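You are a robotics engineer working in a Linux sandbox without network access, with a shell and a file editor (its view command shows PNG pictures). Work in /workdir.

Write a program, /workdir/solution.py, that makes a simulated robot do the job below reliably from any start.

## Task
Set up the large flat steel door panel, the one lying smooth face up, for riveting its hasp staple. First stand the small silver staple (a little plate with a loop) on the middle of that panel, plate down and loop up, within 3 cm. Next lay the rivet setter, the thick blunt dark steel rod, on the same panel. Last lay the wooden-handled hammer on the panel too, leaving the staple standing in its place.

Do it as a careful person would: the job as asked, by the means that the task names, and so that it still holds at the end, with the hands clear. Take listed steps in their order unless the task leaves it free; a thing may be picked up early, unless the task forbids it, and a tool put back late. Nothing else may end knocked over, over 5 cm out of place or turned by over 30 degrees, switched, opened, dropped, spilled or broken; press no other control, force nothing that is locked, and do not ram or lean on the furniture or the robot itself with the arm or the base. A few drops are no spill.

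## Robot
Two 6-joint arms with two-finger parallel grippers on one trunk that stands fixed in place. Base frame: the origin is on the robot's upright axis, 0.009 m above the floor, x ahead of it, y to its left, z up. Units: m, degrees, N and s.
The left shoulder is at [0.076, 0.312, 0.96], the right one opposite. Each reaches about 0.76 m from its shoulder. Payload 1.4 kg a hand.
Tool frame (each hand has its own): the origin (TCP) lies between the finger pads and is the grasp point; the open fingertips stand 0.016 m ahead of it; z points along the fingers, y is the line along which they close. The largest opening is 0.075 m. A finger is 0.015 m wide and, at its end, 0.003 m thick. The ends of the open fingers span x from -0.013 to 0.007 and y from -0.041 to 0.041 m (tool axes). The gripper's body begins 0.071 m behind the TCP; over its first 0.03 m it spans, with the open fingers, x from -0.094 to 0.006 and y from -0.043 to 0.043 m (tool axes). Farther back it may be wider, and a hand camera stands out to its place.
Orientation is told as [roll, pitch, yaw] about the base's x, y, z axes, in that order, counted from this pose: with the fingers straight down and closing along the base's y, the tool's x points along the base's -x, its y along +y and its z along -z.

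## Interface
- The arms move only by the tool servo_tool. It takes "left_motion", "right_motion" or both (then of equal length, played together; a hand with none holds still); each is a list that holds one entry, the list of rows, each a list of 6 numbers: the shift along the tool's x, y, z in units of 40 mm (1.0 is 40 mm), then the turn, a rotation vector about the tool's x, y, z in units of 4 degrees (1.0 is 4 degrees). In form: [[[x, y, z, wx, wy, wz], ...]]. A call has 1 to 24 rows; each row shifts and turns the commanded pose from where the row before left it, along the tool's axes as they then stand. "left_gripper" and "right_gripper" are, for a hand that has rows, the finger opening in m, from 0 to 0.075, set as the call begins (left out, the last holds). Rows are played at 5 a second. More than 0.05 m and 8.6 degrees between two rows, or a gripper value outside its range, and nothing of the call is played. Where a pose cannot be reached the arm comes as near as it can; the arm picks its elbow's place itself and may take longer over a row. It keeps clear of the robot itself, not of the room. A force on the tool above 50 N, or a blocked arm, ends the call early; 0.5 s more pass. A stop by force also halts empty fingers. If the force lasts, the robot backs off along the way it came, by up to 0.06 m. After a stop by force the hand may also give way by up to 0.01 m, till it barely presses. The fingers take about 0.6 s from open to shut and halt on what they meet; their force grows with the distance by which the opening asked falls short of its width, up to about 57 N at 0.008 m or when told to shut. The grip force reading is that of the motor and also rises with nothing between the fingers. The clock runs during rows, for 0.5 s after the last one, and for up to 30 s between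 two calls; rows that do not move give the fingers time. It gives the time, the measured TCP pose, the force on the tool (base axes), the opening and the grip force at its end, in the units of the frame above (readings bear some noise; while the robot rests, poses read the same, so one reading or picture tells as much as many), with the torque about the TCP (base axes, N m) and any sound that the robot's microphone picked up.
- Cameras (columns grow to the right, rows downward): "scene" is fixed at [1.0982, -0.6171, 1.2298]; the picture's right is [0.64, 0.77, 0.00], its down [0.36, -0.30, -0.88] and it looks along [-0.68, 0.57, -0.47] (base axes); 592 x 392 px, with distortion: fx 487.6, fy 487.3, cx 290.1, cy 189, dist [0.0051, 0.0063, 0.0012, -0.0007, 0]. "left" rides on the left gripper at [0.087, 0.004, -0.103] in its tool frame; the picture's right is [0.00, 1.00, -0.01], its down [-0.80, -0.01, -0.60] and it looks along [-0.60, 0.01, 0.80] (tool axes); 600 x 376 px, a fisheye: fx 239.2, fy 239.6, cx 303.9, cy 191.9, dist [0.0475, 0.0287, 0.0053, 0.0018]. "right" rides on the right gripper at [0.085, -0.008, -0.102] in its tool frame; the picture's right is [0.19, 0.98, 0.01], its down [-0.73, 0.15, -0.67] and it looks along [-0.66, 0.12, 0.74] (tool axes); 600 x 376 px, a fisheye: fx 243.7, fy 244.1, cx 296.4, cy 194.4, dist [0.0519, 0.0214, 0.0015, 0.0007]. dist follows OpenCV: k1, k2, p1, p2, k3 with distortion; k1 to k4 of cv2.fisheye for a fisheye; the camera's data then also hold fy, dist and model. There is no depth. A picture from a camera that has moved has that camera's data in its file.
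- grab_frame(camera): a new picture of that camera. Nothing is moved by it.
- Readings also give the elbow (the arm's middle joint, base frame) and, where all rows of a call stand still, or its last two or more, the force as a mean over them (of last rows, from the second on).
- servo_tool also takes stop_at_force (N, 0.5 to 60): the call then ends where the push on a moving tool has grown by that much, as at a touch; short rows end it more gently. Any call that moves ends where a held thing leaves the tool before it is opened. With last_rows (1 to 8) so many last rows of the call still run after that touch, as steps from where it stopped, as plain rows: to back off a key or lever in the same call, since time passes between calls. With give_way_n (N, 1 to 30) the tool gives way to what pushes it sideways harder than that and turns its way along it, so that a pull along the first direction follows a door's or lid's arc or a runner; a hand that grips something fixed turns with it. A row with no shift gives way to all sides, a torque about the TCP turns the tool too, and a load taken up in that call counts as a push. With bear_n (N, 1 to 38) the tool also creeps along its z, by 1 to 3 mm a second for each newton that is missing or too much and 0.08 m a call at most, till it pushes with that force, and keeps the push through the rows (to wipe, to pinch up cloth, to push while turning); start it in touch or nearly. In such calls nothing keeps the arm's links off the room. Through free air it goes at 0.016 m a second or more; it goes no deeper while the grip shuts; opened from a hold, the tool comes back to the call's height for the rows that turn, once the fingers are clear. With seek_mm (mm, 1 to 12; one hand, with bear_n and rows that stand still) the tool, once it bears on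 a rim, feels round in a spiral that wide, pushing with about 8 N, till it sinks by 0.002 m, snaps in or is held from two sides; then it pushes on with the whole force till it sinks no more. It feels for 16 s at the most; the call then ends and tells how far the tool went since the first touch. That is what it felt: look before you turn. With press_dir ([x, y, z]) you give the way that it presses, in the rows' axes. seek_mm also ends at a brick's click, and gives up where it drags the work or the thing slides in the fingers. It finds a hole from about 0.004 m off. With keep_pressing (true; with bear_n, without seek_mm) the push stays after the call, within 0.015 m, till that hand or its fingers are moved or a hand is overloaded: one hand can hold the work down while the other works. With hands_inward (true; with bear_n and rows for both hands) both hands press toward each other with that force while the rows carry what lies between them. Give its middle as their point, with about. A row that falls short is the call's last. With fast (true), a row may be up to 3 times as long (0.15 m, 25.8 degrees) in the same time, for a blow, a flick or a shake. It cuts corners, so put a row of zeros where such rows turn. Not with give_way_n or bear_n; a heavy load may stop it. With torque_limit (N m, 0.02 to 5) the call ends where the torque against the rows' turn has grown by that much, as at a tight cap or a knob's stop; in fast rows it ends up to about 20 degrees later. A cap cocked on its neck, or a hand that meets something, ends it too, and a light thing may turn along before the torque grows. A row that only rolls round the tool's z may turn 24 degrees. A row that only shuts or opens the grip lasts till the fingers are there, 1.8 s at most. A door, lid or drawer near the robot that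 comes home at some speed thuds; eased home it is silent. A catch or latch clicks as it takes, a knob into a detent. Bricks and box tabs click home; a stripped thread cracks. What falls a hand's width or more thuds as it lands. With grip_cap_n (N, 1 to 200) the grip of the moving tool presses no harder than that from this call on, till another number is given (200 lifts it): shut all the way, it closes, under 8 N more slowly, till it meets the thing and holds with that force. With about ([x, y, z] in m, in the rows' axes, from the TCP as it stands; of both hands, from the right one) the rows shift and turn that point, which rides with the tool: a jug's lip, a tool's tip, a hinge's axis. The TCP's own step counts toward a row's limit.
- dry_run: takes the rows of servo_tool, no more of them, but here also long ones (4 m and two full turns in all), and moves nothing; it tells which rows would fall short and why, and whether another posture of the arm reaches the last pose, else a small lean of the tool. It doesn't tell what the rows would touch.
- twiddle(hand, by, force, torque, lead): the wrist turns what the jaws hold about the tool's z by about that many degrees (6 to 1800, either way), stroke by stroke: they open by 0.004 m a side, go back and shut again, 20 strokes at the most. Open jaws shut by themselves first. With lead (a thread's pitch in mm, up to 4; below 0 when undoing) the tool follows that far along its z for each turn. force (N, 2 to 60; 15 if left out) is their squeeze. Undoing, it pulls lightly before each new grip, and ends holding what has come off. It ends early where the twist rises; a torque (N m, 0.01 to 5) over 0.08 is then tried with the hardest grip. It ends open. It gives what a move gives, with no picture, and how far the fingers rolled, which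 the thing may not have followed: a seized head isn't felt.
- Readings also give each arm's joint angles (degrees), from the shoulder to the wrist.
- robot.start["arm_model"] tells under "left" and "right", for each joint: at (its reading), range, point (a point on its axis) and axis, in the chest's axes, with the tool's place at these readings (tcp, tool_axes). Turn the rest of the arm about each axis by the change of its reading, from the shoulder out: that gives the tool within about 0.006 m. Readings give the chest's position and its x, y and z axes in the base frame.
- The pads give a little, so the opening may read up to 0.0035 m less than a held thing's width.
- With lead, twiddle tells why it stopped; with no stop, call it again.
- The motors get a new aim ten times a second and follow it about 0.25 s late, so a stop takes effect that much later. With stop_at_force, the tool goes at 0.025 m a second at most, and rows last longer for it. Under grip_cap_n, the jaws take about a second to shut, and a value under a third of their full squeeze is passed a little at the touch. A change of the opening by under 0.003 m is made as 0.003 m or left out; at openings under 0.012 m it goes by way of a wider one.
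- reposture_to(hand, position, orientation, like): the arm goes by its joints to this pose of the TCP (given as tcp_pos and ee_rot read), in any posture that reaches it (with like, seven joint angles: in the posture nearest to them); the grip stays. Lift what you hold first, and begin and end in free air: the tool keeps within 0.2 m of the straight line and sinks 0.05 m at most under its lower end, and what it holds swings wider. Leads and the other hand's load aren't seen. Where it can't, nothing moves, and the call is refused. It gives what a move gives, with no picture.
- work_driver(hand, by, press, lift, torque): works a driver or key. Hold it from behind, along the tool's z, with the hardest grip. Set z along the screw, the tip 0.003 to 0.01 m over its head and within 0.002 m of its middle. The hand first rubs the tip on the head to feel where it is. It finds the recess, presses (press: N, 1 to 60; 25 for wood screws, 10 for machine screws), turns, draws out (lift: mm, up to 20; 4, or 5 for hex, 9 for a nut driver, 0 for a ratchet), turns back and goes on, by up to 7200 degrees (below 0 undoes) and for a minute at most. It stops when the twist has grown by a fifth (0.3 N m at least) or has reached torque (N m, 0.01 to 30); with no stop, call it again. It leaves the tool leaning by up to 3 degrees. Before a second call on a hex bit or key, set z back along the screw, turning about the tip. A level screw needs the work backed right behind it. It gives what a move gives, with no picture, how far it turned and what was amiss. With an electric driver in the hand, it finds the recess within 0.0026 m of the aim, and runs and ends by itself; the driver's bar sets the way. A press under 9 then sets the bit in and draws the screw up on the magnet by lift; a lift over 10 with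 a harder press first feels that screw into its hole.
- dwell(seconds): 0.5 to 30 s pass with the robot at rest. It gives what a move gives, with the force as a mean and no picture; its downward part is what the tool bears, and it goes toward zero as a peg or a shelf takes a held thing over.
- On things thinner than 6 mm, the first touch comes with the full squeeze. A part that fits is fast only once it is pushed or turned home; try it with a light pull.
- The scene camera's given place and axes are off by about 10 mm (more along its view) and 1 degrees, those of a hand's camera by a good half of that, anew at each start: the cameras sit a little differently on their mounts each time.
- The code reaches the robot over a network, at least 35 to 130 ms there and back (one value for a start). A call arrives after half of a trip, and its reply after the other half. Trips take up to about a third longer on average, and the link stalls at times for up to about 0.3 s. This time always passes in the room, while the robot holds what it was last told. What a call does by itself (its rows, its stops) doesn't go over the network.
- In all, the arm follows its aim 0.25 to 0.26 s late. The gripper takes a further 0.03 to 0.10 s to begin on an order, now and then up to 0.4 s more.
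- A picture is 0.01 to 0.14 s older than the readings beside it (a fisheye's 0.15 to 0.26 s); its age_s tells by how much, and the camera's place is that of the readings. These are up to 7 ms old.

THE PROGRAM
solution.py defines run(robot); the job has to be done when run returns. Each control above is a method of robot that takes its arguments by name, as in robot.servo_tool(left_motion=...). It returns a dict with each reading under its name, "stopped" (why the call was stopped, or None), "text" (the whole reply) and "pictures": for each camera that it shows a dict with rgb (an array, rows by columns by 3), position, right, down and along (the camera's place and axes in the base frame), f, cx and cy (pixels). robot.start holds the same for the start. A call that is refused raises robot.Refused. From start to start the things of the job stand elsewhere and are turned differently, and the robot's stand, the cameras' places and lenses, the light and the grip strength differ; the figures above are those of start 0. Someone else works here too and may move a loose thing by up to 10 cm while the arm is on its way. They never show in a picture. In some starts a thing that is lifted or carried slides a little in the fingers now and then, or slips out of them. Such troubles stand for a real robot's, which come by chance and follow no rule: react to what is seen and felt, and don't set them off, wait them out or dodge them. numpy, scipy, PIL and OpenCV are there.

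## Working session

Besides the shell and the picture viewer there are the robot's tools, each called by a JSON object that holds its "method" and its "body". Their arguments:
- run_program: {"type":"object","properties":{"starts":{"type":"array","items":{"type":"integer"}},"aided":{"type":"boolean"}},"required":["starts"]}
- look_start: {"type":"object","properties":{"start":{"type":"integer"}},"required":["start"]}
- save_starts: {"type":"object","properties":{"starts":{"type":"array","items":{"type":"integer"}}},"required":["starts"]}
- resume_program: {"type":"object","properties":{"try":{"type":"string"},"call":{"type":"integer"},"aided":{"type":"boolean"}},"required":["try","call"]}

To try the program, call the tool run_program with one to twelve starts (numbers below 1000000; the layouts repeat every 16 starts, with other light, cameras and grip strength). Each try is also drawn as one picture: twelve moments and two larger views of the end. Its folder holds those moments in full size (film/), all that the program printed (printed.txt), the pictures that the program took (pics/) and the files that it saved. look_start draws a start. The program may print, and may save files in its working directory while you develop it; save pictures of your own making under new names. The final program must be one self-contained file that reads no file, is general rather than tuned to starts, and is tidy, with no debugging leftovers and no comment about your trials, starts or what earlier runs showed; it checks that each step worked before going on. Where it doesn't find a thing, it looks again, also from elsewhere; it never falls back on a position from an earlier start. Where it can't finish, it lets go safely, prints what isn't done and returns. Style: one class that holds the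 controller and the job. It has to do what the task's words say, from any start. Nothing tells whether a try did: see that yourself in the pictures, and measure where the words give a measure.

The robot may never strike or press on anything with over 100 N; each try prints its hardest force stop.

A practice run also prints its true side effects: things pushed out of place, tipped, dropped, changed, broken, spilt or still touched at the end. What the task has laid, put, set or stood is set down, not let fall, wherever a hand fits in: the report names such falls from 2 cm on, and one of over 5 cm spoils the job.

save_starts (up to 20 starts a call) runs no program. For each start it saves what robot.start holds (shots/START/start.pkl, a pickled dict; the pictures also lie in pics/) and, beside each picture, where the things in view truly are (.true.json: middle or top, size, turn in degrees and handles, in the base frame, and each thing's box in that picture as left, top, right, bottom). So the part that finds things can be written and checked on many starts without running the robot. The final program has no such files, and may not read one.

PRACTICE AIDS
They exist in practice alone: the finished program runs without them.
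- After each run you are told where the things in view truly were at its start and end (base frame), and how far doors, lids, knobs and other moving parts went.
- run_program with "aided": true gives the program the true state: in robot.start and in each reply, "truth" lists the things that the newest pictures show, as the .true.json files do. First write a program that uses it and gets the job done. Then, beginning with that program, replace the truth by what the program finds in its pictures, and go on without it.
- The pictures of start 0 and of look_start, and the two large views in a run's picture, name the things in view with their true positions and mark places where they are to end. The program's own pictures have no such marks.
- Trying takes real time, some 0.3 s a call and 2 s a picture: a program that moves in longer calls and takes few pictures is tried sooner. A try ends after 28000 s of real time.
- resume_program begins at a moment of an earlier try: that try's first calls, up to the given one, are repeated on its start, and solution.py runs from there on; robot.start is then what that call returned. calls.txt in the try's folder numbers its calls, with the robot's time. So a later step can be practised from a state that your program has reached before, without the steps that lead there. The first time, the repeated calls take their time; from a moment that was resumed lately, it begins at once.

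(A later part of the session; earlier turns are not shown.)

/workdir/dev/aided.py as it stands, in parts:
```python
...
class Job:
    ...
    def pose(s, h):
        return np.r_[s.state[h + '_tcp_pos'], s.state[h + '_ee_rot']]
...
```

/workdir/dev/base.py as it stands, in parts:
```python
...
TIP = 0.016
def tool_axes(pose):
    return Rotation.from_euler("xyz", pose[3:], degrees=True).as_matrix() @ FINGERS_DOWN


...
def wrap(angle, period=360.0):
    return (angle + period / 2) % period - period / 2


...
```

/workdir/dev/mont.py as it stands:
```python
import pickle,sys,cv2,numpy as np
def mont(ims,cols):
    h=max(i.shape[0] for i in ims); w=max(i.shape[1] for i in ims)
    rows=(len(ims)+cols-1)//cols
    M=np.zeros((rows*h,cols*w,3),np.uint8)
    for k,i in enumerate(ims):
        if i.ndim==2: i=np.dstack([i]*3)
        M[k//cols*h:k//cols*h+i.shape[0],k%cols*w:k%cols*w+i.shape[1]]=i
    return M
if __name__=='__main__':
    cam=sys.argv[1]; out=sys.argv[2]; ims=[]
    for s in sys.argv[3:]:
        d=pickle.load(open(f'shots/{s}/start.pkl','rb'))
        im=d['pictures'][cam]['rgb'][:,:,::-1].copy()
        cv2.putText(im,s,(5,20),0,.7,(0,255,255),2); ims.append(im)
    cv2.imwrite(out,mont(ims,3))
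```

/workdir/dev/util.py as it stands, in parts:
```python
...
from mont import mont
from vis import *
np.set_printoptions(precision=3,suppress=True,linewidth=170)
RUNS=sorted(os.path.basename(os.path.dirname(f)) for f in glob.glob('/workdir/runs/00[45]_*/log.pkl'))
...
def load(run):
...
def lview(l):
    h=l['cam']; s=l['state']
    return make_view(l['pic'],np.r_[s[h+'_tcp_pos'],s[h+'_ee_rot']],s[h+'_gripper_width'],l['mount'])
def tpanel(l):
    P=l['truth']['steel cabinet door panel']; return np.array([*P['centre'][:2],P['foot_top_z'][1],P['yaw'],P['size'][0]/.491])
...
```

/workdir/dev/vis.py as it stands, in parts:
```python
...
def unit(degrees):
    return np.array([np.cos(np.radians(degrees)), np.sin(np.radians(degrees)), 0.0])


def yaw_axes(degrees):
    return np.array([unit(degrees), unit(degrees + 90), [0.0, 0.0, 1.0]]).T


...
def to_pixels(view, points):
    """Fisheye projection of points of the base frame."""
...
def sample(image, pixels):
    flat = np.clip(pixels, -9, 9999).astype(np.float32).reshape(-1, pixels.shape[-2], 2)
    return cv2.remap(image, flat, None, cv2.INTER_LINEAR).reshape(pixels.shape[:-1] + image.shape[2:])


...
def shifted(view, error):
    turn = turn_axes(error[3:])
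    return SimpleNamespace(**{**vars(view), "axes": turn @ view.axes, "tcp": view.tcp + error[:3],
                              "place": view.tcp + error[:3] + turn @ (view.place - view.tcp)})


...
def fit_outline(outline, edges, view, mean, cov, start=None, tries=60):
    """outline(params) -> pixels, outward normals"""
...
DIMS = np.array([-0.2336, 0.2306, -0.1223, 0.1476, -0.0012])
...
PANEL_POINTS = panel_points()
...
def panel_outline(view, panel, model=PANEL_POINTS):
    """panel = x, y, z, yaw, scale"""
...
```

View /workdir/dev/a.png

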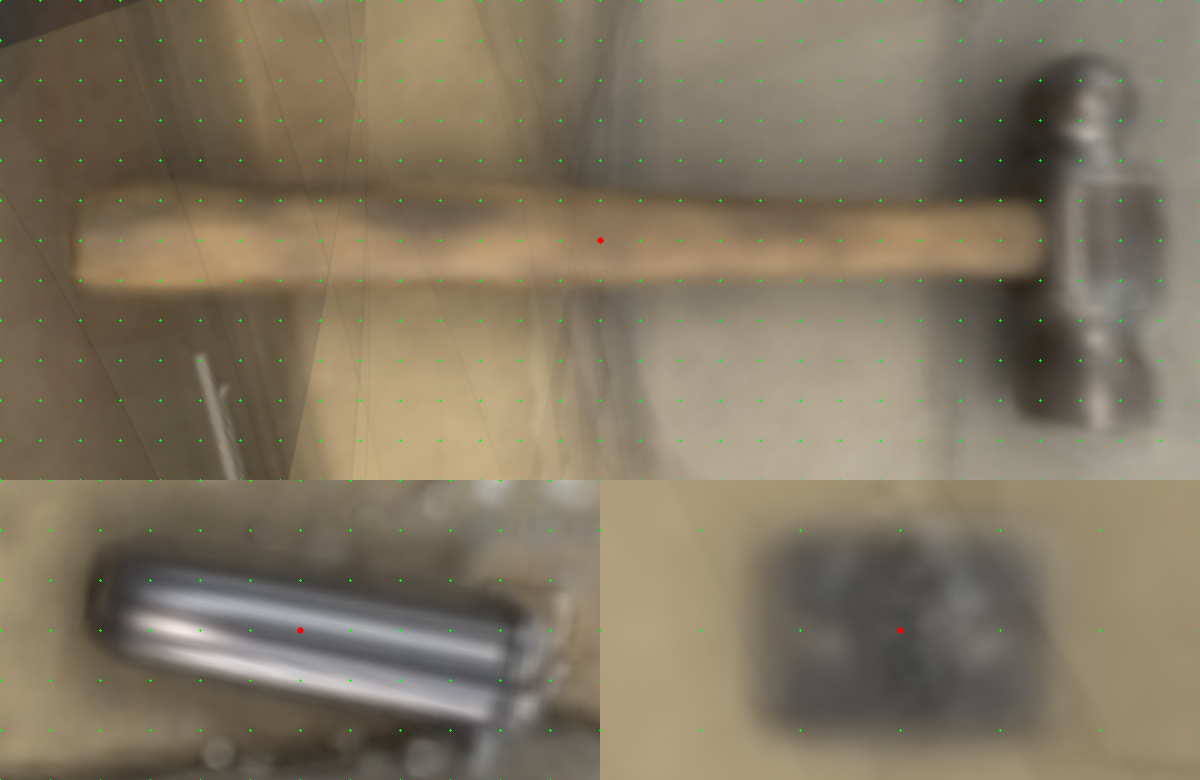

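```bash
cd /workdir/dev
cat > vis2.py <<'E'
from vis import *
from scipy.linalg import block_diag
from scipy.optimize import linprog

PANEL_HALF = np.array([0.232, 0.147])
PANEL_THICK = 0.0295
ERROR_UNITS = np.r_[[1e-3] * 3, [np.pi / 180] * 3]
ARM_SPREAD = np.r_[2, 2, 1.5, 0.5, 0.5, 3, 3, 2, 2.5, 2, 2.7, 1.3, [1.5, 1.5, 1.2, 0.3, 0.3, 0.3] * 2, [1.5, 5, 1.5, 0.4, 0.4, 0.4] * 2]
VIEW_SPREAD = np.array([1.5, 1.5, 1.5, 0.25, 0.25, 0.25]) * ERROR_UNITS
SHOULDER = {"left": np.array([0.06, 0.3, 0.96]), "right": np.array([0.06, -0.3, 0.96])}


def error_basis(hand, pose):
    axes = tool_axes(pose)
    reach = pose[:3] - SHOULDER[hand]
    wrist = reach + axes @ [-0.044, 0, -0.166]
    plane = yaw_axes(np.degrees(np.arctan2(wrist[1], wrist[0])))
    fingers = plane.T @ axes[:, 2]
    posture = (1, (reach @ plane[:, 0] - 0.45) / 0.15, (reach[2] + 0.05) / 0.12, (fingers[0] - 0.3) / 0.25, fingers[1] / 0.25)
    own = np.hstack([block_diag(axes, axes) * ERROR_UNITS] + [block_diag(plane, plane) * ERROR_UNITS * p for p in posture])
    return np.hstack([np.zeros((6, 5)), own * (hand == "left"), own * (hand == "right")])


def new_belief(panel):
    cov = np.diag(np.r_[0.04, 0.04, 0.02, 5, 0.03, ARM_SPREAD, ARM_SPREAD] ** 2)
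    together = np.zeros(len(cov))
    together[[2, 4]] = 0.03, 0.04
    return np.r_[panel, np.zeros(len(cov) - 5)], cov + np.outer(together, together)


def register(belief, view, tries=200):
    mean, cov = belief
    pick = np.vstack([np.eye(5, len(mean)), error_basis(view.hand, view.pose)])
    expected, doubt = pick @ mean, pick @ cov @ pick.T + np.diag(np.r_[np.zeros(5), VIEW_SPREAD] ** 2)
    fit = fit_outline(lambda p: panel_outline(shifted(view, p[5:]), p[:5]), panel_edges, view, expected, doubt, tries=tries)
    if fit.match < 0.72 or fit.seen.sum() < 45 or view.place[2] - mean[2] < 0.06:
        return belief, shifted(view, expected[5:]), 0.0
    gain = cov @ pick.T @ np.linalg.inv(doubt)
    belief = mean + gain @ (fit.params - expected), cov - gain @ (doubt - fit.cov) @ gain.T
    return belief, shifted(view, fit.params[5:]), fit.gain


def panel_guesses(view, count=3):
    step, level = 0.006, 0.8
    grid = np.arange(-0.6, 0.6, step)
    found = []
    for yaw in np.arange(0, 180, 6.0):
        ground = [0.55, 0, level] + grid[None, :, None] * unit(yaw) + grid[:, None, None] * unit(yaw + 90)
        pixels = to_pixels(view, ground)
        steel = sample(view.tone, pixels) @ np.float32([1, 1.5, 0])
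        free = cv2.erode(sample(view.free, pixels), np.ones((3, 3))) > 0.99
        dv, du = np.gradient(steel)
        size = np.hypot(du, dv) + 1e-6
        rises = [np.where(free, np.maximum(d / size, 0) ** 6 * size / (size + 0.05), 0.25).astype(np.float32) for d in (du, -du, dv, -dv)]
        rises = [cv2.dilate(r, np.ones((1, 5) if i < 2 else (5, 1))) for i, r in enumerate(rises)]
        for height in np.arange(0.68, 0.93, 0.015):
            scale, zoom = height / 0.753, (view.place[2] - level) / (view.place[2] - height)
            a, b = np.round(np.array([0.232, 0.14]) * scale * zoom / step).astype(int)
            score = sum(np.sqrt(np.abs(ndimage.shift(cv2.blur(r, box), shift, order=0))) for r, box, shift in
                        zip(rises, [(1, 2 * b)] * 2 + [(2 * a, 1)] * 2, [(0, a), (0, -a), (b, 0), (-b, 0)]))
            spot = ground[np.unravel_index(np.argmax(score), score.shape)]
            found.append((score.max(), np.r_[view.place + (spot - view.place) / zoom, yaw, scale]))
    guesses = []
    for _, guess in sorted(found, key=lambda f: -f[0]):
        if len(guesses) < count and all(np.linalg.norm((guess - g)[:3]) > 0.05 or abs(wrap(guess[3] - g[3], 180)) > 13 for g in guesses):
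            guesses.append(guess)
    return [guess + [0, 0, 0, flip, 0] for guess in guesses for flip in (0, -180)]


def register_all(panel, views):
    belief, placed, total = new_belief(panel), [], 0.0
    for view in views:
        belief, view, gain = register(belief, view)
        placed.append(view)
        total += gain
    return total, belief, placed


def find_panel(views):
    trials = [register_all(guess, pair) for pair in (views[:2], views[1::-1]) for guess in panel_guesses(pair[0])]
    find_panel.totals = [round(t[0]) for t in trials]
    return register_all(max(trials, key=lambda t: t[0])[1][0][:5], views)
E
sed -i 's/^from vis import \*/from vis2 import */; s/^    return make_view(l\(.*\))$/    v=make_view(l\1); v.hand=h; return v/' util.py
cat > t6.py <<'E'
from util import *
fits=pickle.load(open('fits.pkl','rb')); out={}
for run in RUNS:
    L=load(run); V=[lview(l) for l in L]; t=time.time()
    tot,b,P=find_panel(V[:6]); e=b[0][:5]-tpanel(L[0]); e[3]=wrap(e[3])
    E=[];Z=[]
    for i in range(6,len(L)):
        if L[i]['tag'] in('se_held','se_over','ha_held','ha_over'): P.append(None); continue
        if L[i]['tag'].endswith('after'): b[1][[0,1,3],[0,1,3]]+=np.array([.005,.005,1])**2
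        b,v,g=register(b,V[i]); P.append(v); v.panel=b[0][:5].copy()
        if L[i]['tag'].endswith('down'):
            R=v.axes@V[i].axes.T@tool_axes(v.pose); w=L[i]['state'][v.hand+'_gripper_width']
            low=min((R@[x,y*(w/2+.002),TIP])[2] for x in(-.002,.006) for y in(-1,1))+v.tcp[2]-v.pose[2]
            zt=[float(s.split('] [')[1].split()[2]) for s in open(f'../runs/{run}/printed.txt') if s.startswith('touch')][2*len(Z)]
            Z.append(1e3*(zt+low-(b[0][2]-.03*b[0][4])))
        if i==6:
            for v in P[:6]: v.panel=b[0][:5].copy()
    print(run,round(tot),np.round(e*[1e3,1e3,1e3,1,100],1),find_panel.totals,'tip@touch',np.round(Z,1),round(time.time()-t)); 
    out[run]=[v and (v.place,v.axes,v.panel) for v in P]
pickle.dump(out,open('placed.pkl','wb'))
E
OMP_NUM_THREADS=1 python3 t6.py
```

```text
004_start0 621 [ 0.7 -0.9 -2.3 -0.3  0.4] [0, 212, 0, 205, 0, 211, 0, 212, 0, 211, 0, 0] tip@touch [3.8 5.1 3.3] 2
004_start6 496 [-0.2 -0.9 -1.  -0.4  0.2] [0, 0, 0, 0, 0, 0, 61, 161, 0, 0, 0, 0] tip@touch [4.  0.8 1.4] 3
005_start17 595 [ 1.3 -0.9 -1.4 -0.2  0.6] [0, 210, 0, 0, 0, 0, 0, 210, 0, 209, 0, 0] tip@touch [3.1 2.4 1.6] 2
005_start18 547 [ 0.5 -0.5 -0.   0.3  0.2] [0, 216, 0, 0, 0, 0, 0, 216, 0, 0, 0, 0] tip@touch [ 2.3  2.7 -1.5] 2
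005_start19 561 [ 1.3  0.3 -2.3 -0.4  0.3] [0, 215, 0, 0, 0, 0, 0, 215, 0, 0, 0, 214] tip@touch [1.5 1.8 3.5] 2
005_start20 570 [ 0.9 -4.6 -2.  -0.5  0.1] [0, 209, 0, 207, 0, 0, 0, 207, 0, 207, 0, 0] tip@touch [-0.5 -0.4  3.7] 2
005_start21 558 [ 1.6 -1.5 -1.6  0.3  0.2] [0, 206, 0, 203, 0, 0, 0, 206, 0, 0, 0, 0] tip@touch [0.4 3.4 3.9] 3
005_start23 604 [ 2.5 -1.4 -2.   0.2  0.3] [82, 215, 0, 0, 0, 107, 0, 216, 0, 215, 0, 210] tip@touch [-0.   0.9  0.5] 2
005_start24 457 [-0.1 -1.   0.  -0.6  0.5] [0, 200, 0, 0, 0, 0, 0, 200, 0, 0, 0, 0] tip@touch [ 0.4 -1.8  1.9] 3
005_start25 436 [ 1.6 -1.  -1.7 -0.   0.1] [77, 200, 0, 199, 0, 0, 76, 201, 0, 0, 0, 0] tip@touch [0.5 2.  2.9] 3
005_start26 449 [ 0.1 -1.7  0.5 -0.3  0.3] [160, 0, 0, 0, 0, 0, 160, 61, 0, 0, 0, 0] tip@touch [0.7 0.9 0. ] 3
005_start27 513 [-0.2 -0.7 -0.5  0.4  0.6] [75, 205, 0, 203, 0, 0, 76, 206, 0, 101, 0, 0] tip@touch [ 1.6 -1.1  2.2] 2
```

```bash
cd /workdir/dev
sed -i 's/^PANEL_THICK = .*/PANEL_THICK = 0.028/' vis2.py
cat > vis3.py <<'E'
from vis2 import *

# Rods: end, radius, other end, radius, and whether it is of steel.
RODS = {
    "setter": [((-0.040, 0, 0.014), 0.0122, (0.040, 0, 0.014), 0.0122, True)],
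    "hammer": [((0, -0.046, 0.014), 0.0135, (0, 0.046, 0.014), 0.0135, True),
               ((-0.10, 0, 0.012), 0.0108, (-0.02, 0, 0.014), 0.0102, False),
               ((-0.25, 0, 0.009), 0.0132, (-0.11, 0, 0.012), 0.0125, False)],
}
PLATE = np.array([(-0.014, -0.0102, 0.001), (0.014, -0.0102, 0.001), (0.014, 0.0102, 0.001), (-0.014, 0.0102, 0.001)])
LOOP = np.array([(0, 0.0075, 0.001), *((0, 0.0075 * np.cos(a), 0.0125 + 0.0075 * np.sin(a)) for a in np.linspace(0, np.pi, 7)),
                 (0, -0.0075, 0.001)])
# Boxes seen from above: x from, x to, half width
BOXES = {"staple": [(-0.014, 0.014, 0.0105)], "setter": [(-0.041, 0.041, 0.0128)],
         "hammer": [(-0.014, 0.014, 0.046), (-0.252, -0.014, 0.012)]}


def on_panel_axes(panel, points):
    return ((points - panel[:3]) @ yaw_axes(panel[3]))[..., :2]


def panel_margin(panel, points):
    """How far points lie inside the panel's edge, seen from above."""
    return (PANEL_HALF * panel[4] - np.abs(on_panel_axes(panel, points))).min(axis=-1)


def surface_height(panel, points):
    return panel[2] - PANEL_THICK * panel[4] * (panel_margin(panel, points) < 0)


def ground_features(view, panel, ground, lift, step):
    """Top-down maps of how much each spot stands out, and of its edge direction."""
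    points = ground.copy()
    points[..., 2] = surface_height(panel, ground) + lift
    pixels = to_pixels(view, points)
    tone = cv2.GaussianBlur(sample(view.tone, pixels), (0, 0), 0.7)
    hull = np.zeros(view.free.shape, np.uint8)
    rim = PANEL_POINTS[0] @ yaw_axes(panel[3]).T
    cv2.fillConvexPoly(hull, cv2.convexHull(to_pixels(view, np.vstack([rim, rim - [0, 0, PANEL_THICK]]) * panel[4] + panel[:3]).astype(np.int32)), 1)
    rays = points - view.place
    at_top = view.place + rays * (panel[2] - view.place[2]) / rays[..., 2:]
    at_foot = view.place + rays * (panel[2] - PANEL_THICK * panel[4] - view.place[2]) / rays[..., 2:]
    inside = panel_margin(panel, at_top)
    free = sample(view.free, pixels) > 0.99
    across = on_panel_axes(panel, at_top)[..., 1] - DIMS[2] * panel[4]
    zones = [np.maximum(inside, panel_margin(panel, at_foot)) < -0.002, (inside > 0.004) & (across > 0.003), (inside > 0.003) & (across < -0.003)]
    contrast = np.zeros_like(tone)
    shrink = int(round(0.004 / step))
    for zone in zones:
        zone &= free
        if zone[::shrink, ::shrink].any():
            known = zone[::shrink, ::shrink, None].astype(np.float32)
            small = tone[::shrink, ::shrink]
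            around = cv2.GaussianBlur(small * known, (0, 0), 9) / (cv2.GaussianBlur(known, (0, 0), 9)[..., None] + 1e-6)
            levels = np.clip((np.where(known > 0, small, around) - [4, 0, 0]) * [70, 120, 120] + 128.5, 0, 255).astype(np.uint8)
            usual = (cv2.medianBlur(levels, 19 if lift > 0.005 else 13) - np.float32(128)) / np.float32([70, 120, 120]) + np.float32([4, 0, 0])
            contrast[zone] = (tone - cv2.resize(usual, tone.shape[1::-1]))[zone]
    light, blue, red = cv2.split(contrast)
    odd = (np.maximum(-light, 0.6 * light) / 0.3) ** 2 + (np.maximum(blue - red, 0) / 0.15) ** 2
    dy, dx = np.gradient(tone * np.float32([1, 2, 2]) * (0.002 / step), axis=(0, 1))
    power = (dx * dx + dy * dy).sum(axis=2) + 0.035 ** 2
    distance = np.linalg.norm(rays, axis=2)
    weight = np.any(zones, axis=0) * (rays[..., 2] / distance ** 2) ** 2
    return np.array([odd / (1 + odd), (dx * dx - dy * dy).sum(axis=2) / power, 2 * (dx * dy).sum(axis=2) / power]), weight


def templates(name, scale, yaw, step):
    half = int((0.26 if name == "hammer" else BOXES[name][0][1] + 0.022) * scale / step)
    y, x = np.mgrid[-half:half + 1, -half:half + 1] * step / scale
    u, v = x * unit(yaw)[0] + y * unit(yaw)[1], y * unit(yaw)[0] - x * unit(yaw)[1]
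    gaps = [(np.maximum(a - u, u - b), np.abs(v) - w) for a, b, w in BOXES[name]]
    outside = np.array([np.maximum(*g) for g in gaps])
    body = outside[0] < 0
    ring = (outside.min(axis=0) > 0.004) & (outside[0] < 0.014)
    rim = sum(np.exp(-0.5 * (o / 0.002) ** 2) * np.sign(g[0] - g[1]) for o, g in zip(outside, gaps))
    rim /= np.abs(rim).sum()
    blob = body / body.sum() - ring / ring.sum()
    return np.float32([blob, rim * unit(2 * yaw)[0], rim * unit(2 * yaw)[1]])


def thing_guesses(name, views, panel, low, high, count=4):
    step = {"staple": 0.002, "setter": 0.002, "hammer": 0.003}[name]
    x, y = np.meshgrid(np.arange(low[0], high[0], step), np.arange(low[1], high[1], step))
    ground = np.dstack([x, y, 0 * x])
    maps = [ground_features(v, panel, ground, 0.002 if name == "staple" else 0.014 * panel[4], step) for v in views]
    total = sum(w for _, w in maps)
    features = np.float32(sum(f * w for f, w in maps) / (total + 0.02))
    yaws = np.arange(0, 360, 4) if name == "hammer" else np.arange(0, 180, 10)
    best, turn = np.full(x.shape, -1.0), np.zeros(x.shape)
    for yaw in yaws:
        blob, along, skew = [cv2.filter2D(f, -1, t, borderType=cv2.BORDER_CONSTANT) for f, t in zip(features, templates(name, panel[4], yaw, step))]
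        score = np.sqrt(np.maximum(blob, 0) * np.maximum(along + skew, 0))
        turn[score > best] = yaw
        best = np.maximum(best, score)
    thing_guesses.maps = features
    guesses = []
    for _ in range(count):
        at = np.unravel_index(np.argmax(best), best.shape)
        guesses.append((best[at], np.array([x[at], y[at], turn[at]])))
        best[np.hypot(x - x[at], y - y[at]) < 0.03] = -1
    return guesses
E
sed -i 's/^from vis2 import \*/from vis3 import */' util.py
cat >> util.py <<'E'
def tthing(l,name):
    k=tpanel(l)[4]
    if name=='staple': t=l['truth']['hasp staple']; return np.r_[t['centre'][:2],t['yaw']]
    if name=='setter': t=l['truth']['rivet snap']; return np.r_[t['centre'][:2],t['yaw']+80]
    t=l['truth']['ball-pein hammer']; return np.r_[t['centre'][:2]+.119*k*unit(t['yaw'])[:2],t['yaw']]
def placed(run):
    L=load(run); P=pickle.load(open('/workdir/dev/placed.pkl','rb'))[run]; V=[]
    for l,p in zip(L,P):
        v=None
        if p: v=lview(l); v.place,v.axes,v.panel=p
        V.append(v)
    return L,V
E
cat > t7.py <<'E'
from util import *
ims=[]
for run in RUNS:
    L,V=placed(run); s=run
    for n in ('staple','setter','hammer'):
        t=time.time(); G=thing_guesses(n,V[:6],V[0].panel,(.15,-.8),(.85,.8)); T=tthing(L[0],n)
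        s+=f' | {n[:2]} '+' '.join('%.2f%s'%(g[0],'*' if np.linalg.norm((g[1]-T)[:2])<.012 else '(%.2f,%.2f)'%tuple(g[1][:2])) for g in G[:2])+' %ds'%(time.time()-t)
        if n=='setter' and run[-2:] in('t6','26'): f=thing_guesses.maps; ims+=[(f[0]*255).astype('uint8'),(np.hypot(f[1],f[2])*255).astype('uint8')]
    print(s)
cv2.imwrite('a.png',mont(ims,4))
E
OMP_NUM_THREADS=1 python3 t7.py
```

```text
004_start0 | st 0.60* 0.46(0.57,-0.54) 1s | se 0.49(0.54,-0.54) 0.48(0.61,0.53) 1s | ha 0.33* 0.29(0.58,0.33) 1s
004_start6 | st 0.45(0.70,-0.73) 0.42* 1s | se 0.44(0.68,0.61) 0.40(0.69,0.56) 1s | ha 0.34(0.71,-0.41) 0.28(0.38,0.21) 1s
005_start17 | st 0.57* 0.43(0.62,-0.61) 1s | se 0.56(0.31,0.76) 0.54(0.31,0.69) 1s | ha 0.35(0.56,0.34) 0.30(0.39,0.25) 1s
005_start18 | st 0.58* 0.49(0.70,-0.52) 1s | se 0.48(0.55,-0.50) 0.48(0.27,0.58) 1s | ha 0.37(0.55,-0.32) 0.32(0.29,0.30) 2s
005_start19 | st 0.60* 0.50(0.57,-0.60) 1s | se 0.50(0.34,-0.76) 0.48* 1s | ha 0.37(0.53,-0.35) 0.35(0.50,0.38) 1s
005_start20 | st 0.53* 0.49(0.59,-0.56) 1s | se 0.47* 0.44(0.50,0.54) 1s | ha 0.34(0.50,0.33) 0.32* 1s
005_start21 | st 0.62* 0.53(0.55,-0.73) 1s | se 0.49(0.65,0.58) 0.48(0.65,0.54) 1s | ha 0.36* 0.29(0.60,0.31) 1s
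005_start23 | st 0.62* 0.46(0.65,-0.60) 1s | se 0.50* 0.47(0.28,0.62) 1s | ha 0.37(0.53,0.37) 0.35(0.49,-0.31) 2s
005_start24 | st 0.69* 0.41(0.25,-0.60) 1s | se 0.53(0.67,0.55) 0.50(0.66,0.50) 1s | ha 0.39* 0.35(0.24,-0.63) 2s
005_start25 | st 0.63* 0.55(0.45,-0.77) 1s | se 0.48(0.41,-0.69) 0.46(0.64,0.56) 1s | ha 0.37(0.47,-0.49) 0.29(0.41,-0.69) 2s
005_start26 | st 0.52* 0.47(0.61,-0.71) 1s | se 0.51(0.57,0.64) 0.50(0.31,-0.59) 1s | ha 0.40(0.57,-0.42) 0.33(0.30,-0.45) 2s
005_start27 | st 0.65* 0.52(0.59,-0.71) 1s | se 0.56(0.33,-0.75) 0.52(0.29,0.39) 1s | ha 0.34(0.33,-0.50) 0.33(0.54,0.34) 2s
```

View /workdir/dev/a.png

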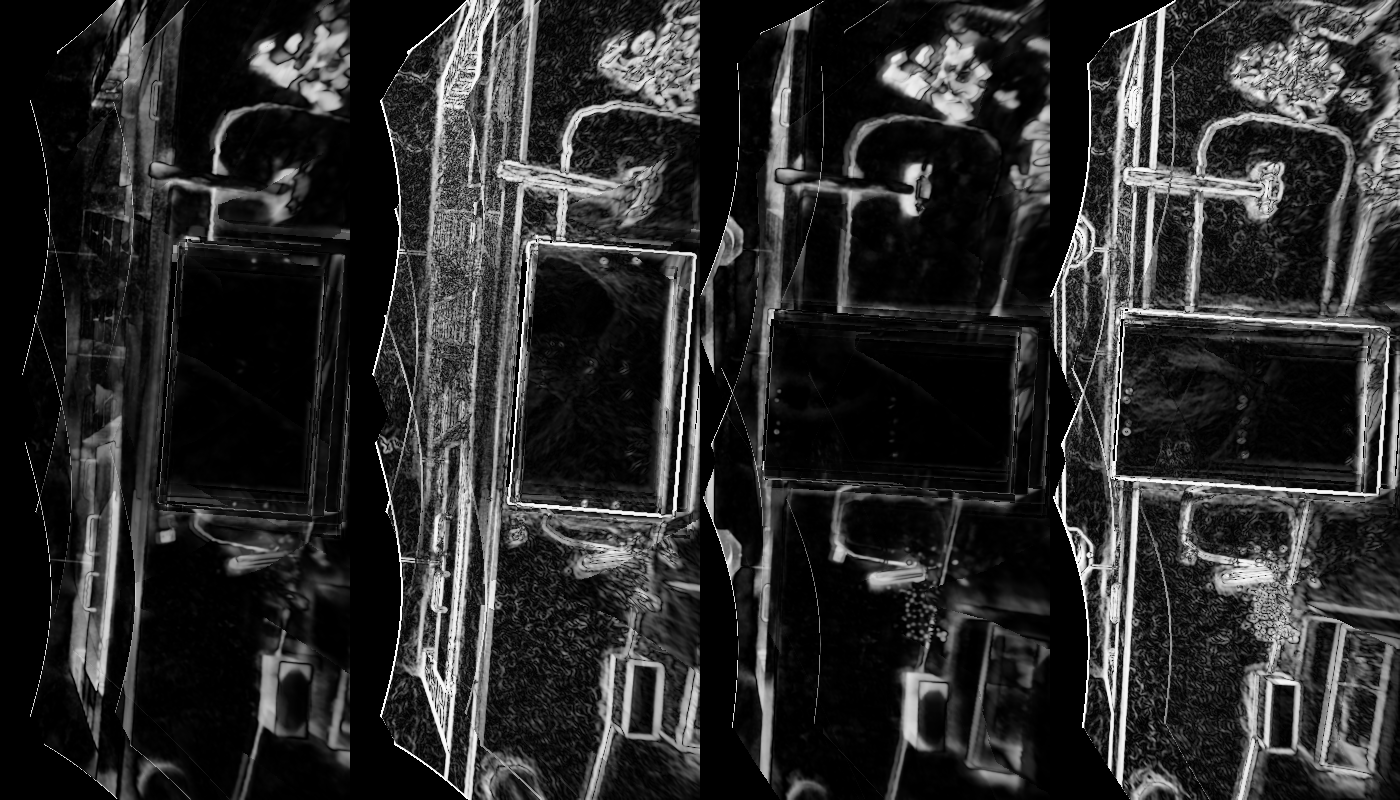

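```bash
cd /workdir/dev; cat >> vis3.py <<'E'


def rod_sheet(view, start, end, radii, along, across):
    """Points on the sheet through a rod's axis that faces the camera: along in lengths, across in radii."""
    axis = start + along[:, None] * (end - start)
    side = np.cross(start - view.place, end - start)
    radius = radii[0] + np.clip(along, 0, 1) * (radii[1] - radii[0])
    return axis[:, None] + (radius[:, None] * across)[..., None] * side / np.linalg.norm(side)
E
cat > t8.py <<'E'
from util import *
rows=[]
for run in RUNS:
    L,V=placed(run); r=[]
    for n,tags,rod in (('setter',[(0,'A'),(2,'C'),(4,'B'),'se_view','se_hover','se_after','E'],0),('hammer',[(3,'C'),(5,'B'),'ha_view','ha_after'],0),('hammer',[(5,'B'),'ha_view','ha_after'],1)):
      for tag in tags:
        i=tag[0] if isinstance(tag,tuple) else [l['tag'] for l in L].index(tag); v=V[i]; T=tthing(L[i],n); P=v.panel; a,ra,b,rb,_=RODS[n][rod]
        o=np.r_[T[:2],0]; o[2]=surface_height(P,o); R=yaw_axes(T[2])*P[4]
        px=to_pixels(v,rod_sheet(v,o+R@a,o+R@b,(ra*P[4],rb*P[4]),np.linspace(-.5,1.5,120),np.linspace(-2.5,2.5,50)))
        im=sample(v.rgb,px).transpose(1,0,2); r.append(np.pad(np.clip(im*110/np.median(im),0,255).astype('uint8')[:,:,::-1],((1,1),(1,1),(0,0))))
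    rows.append(np.hstack(r))
cv2.imwrite('a.png',np.vstack(rows))
E
python3 t8.py
```

```text
(no output)
```

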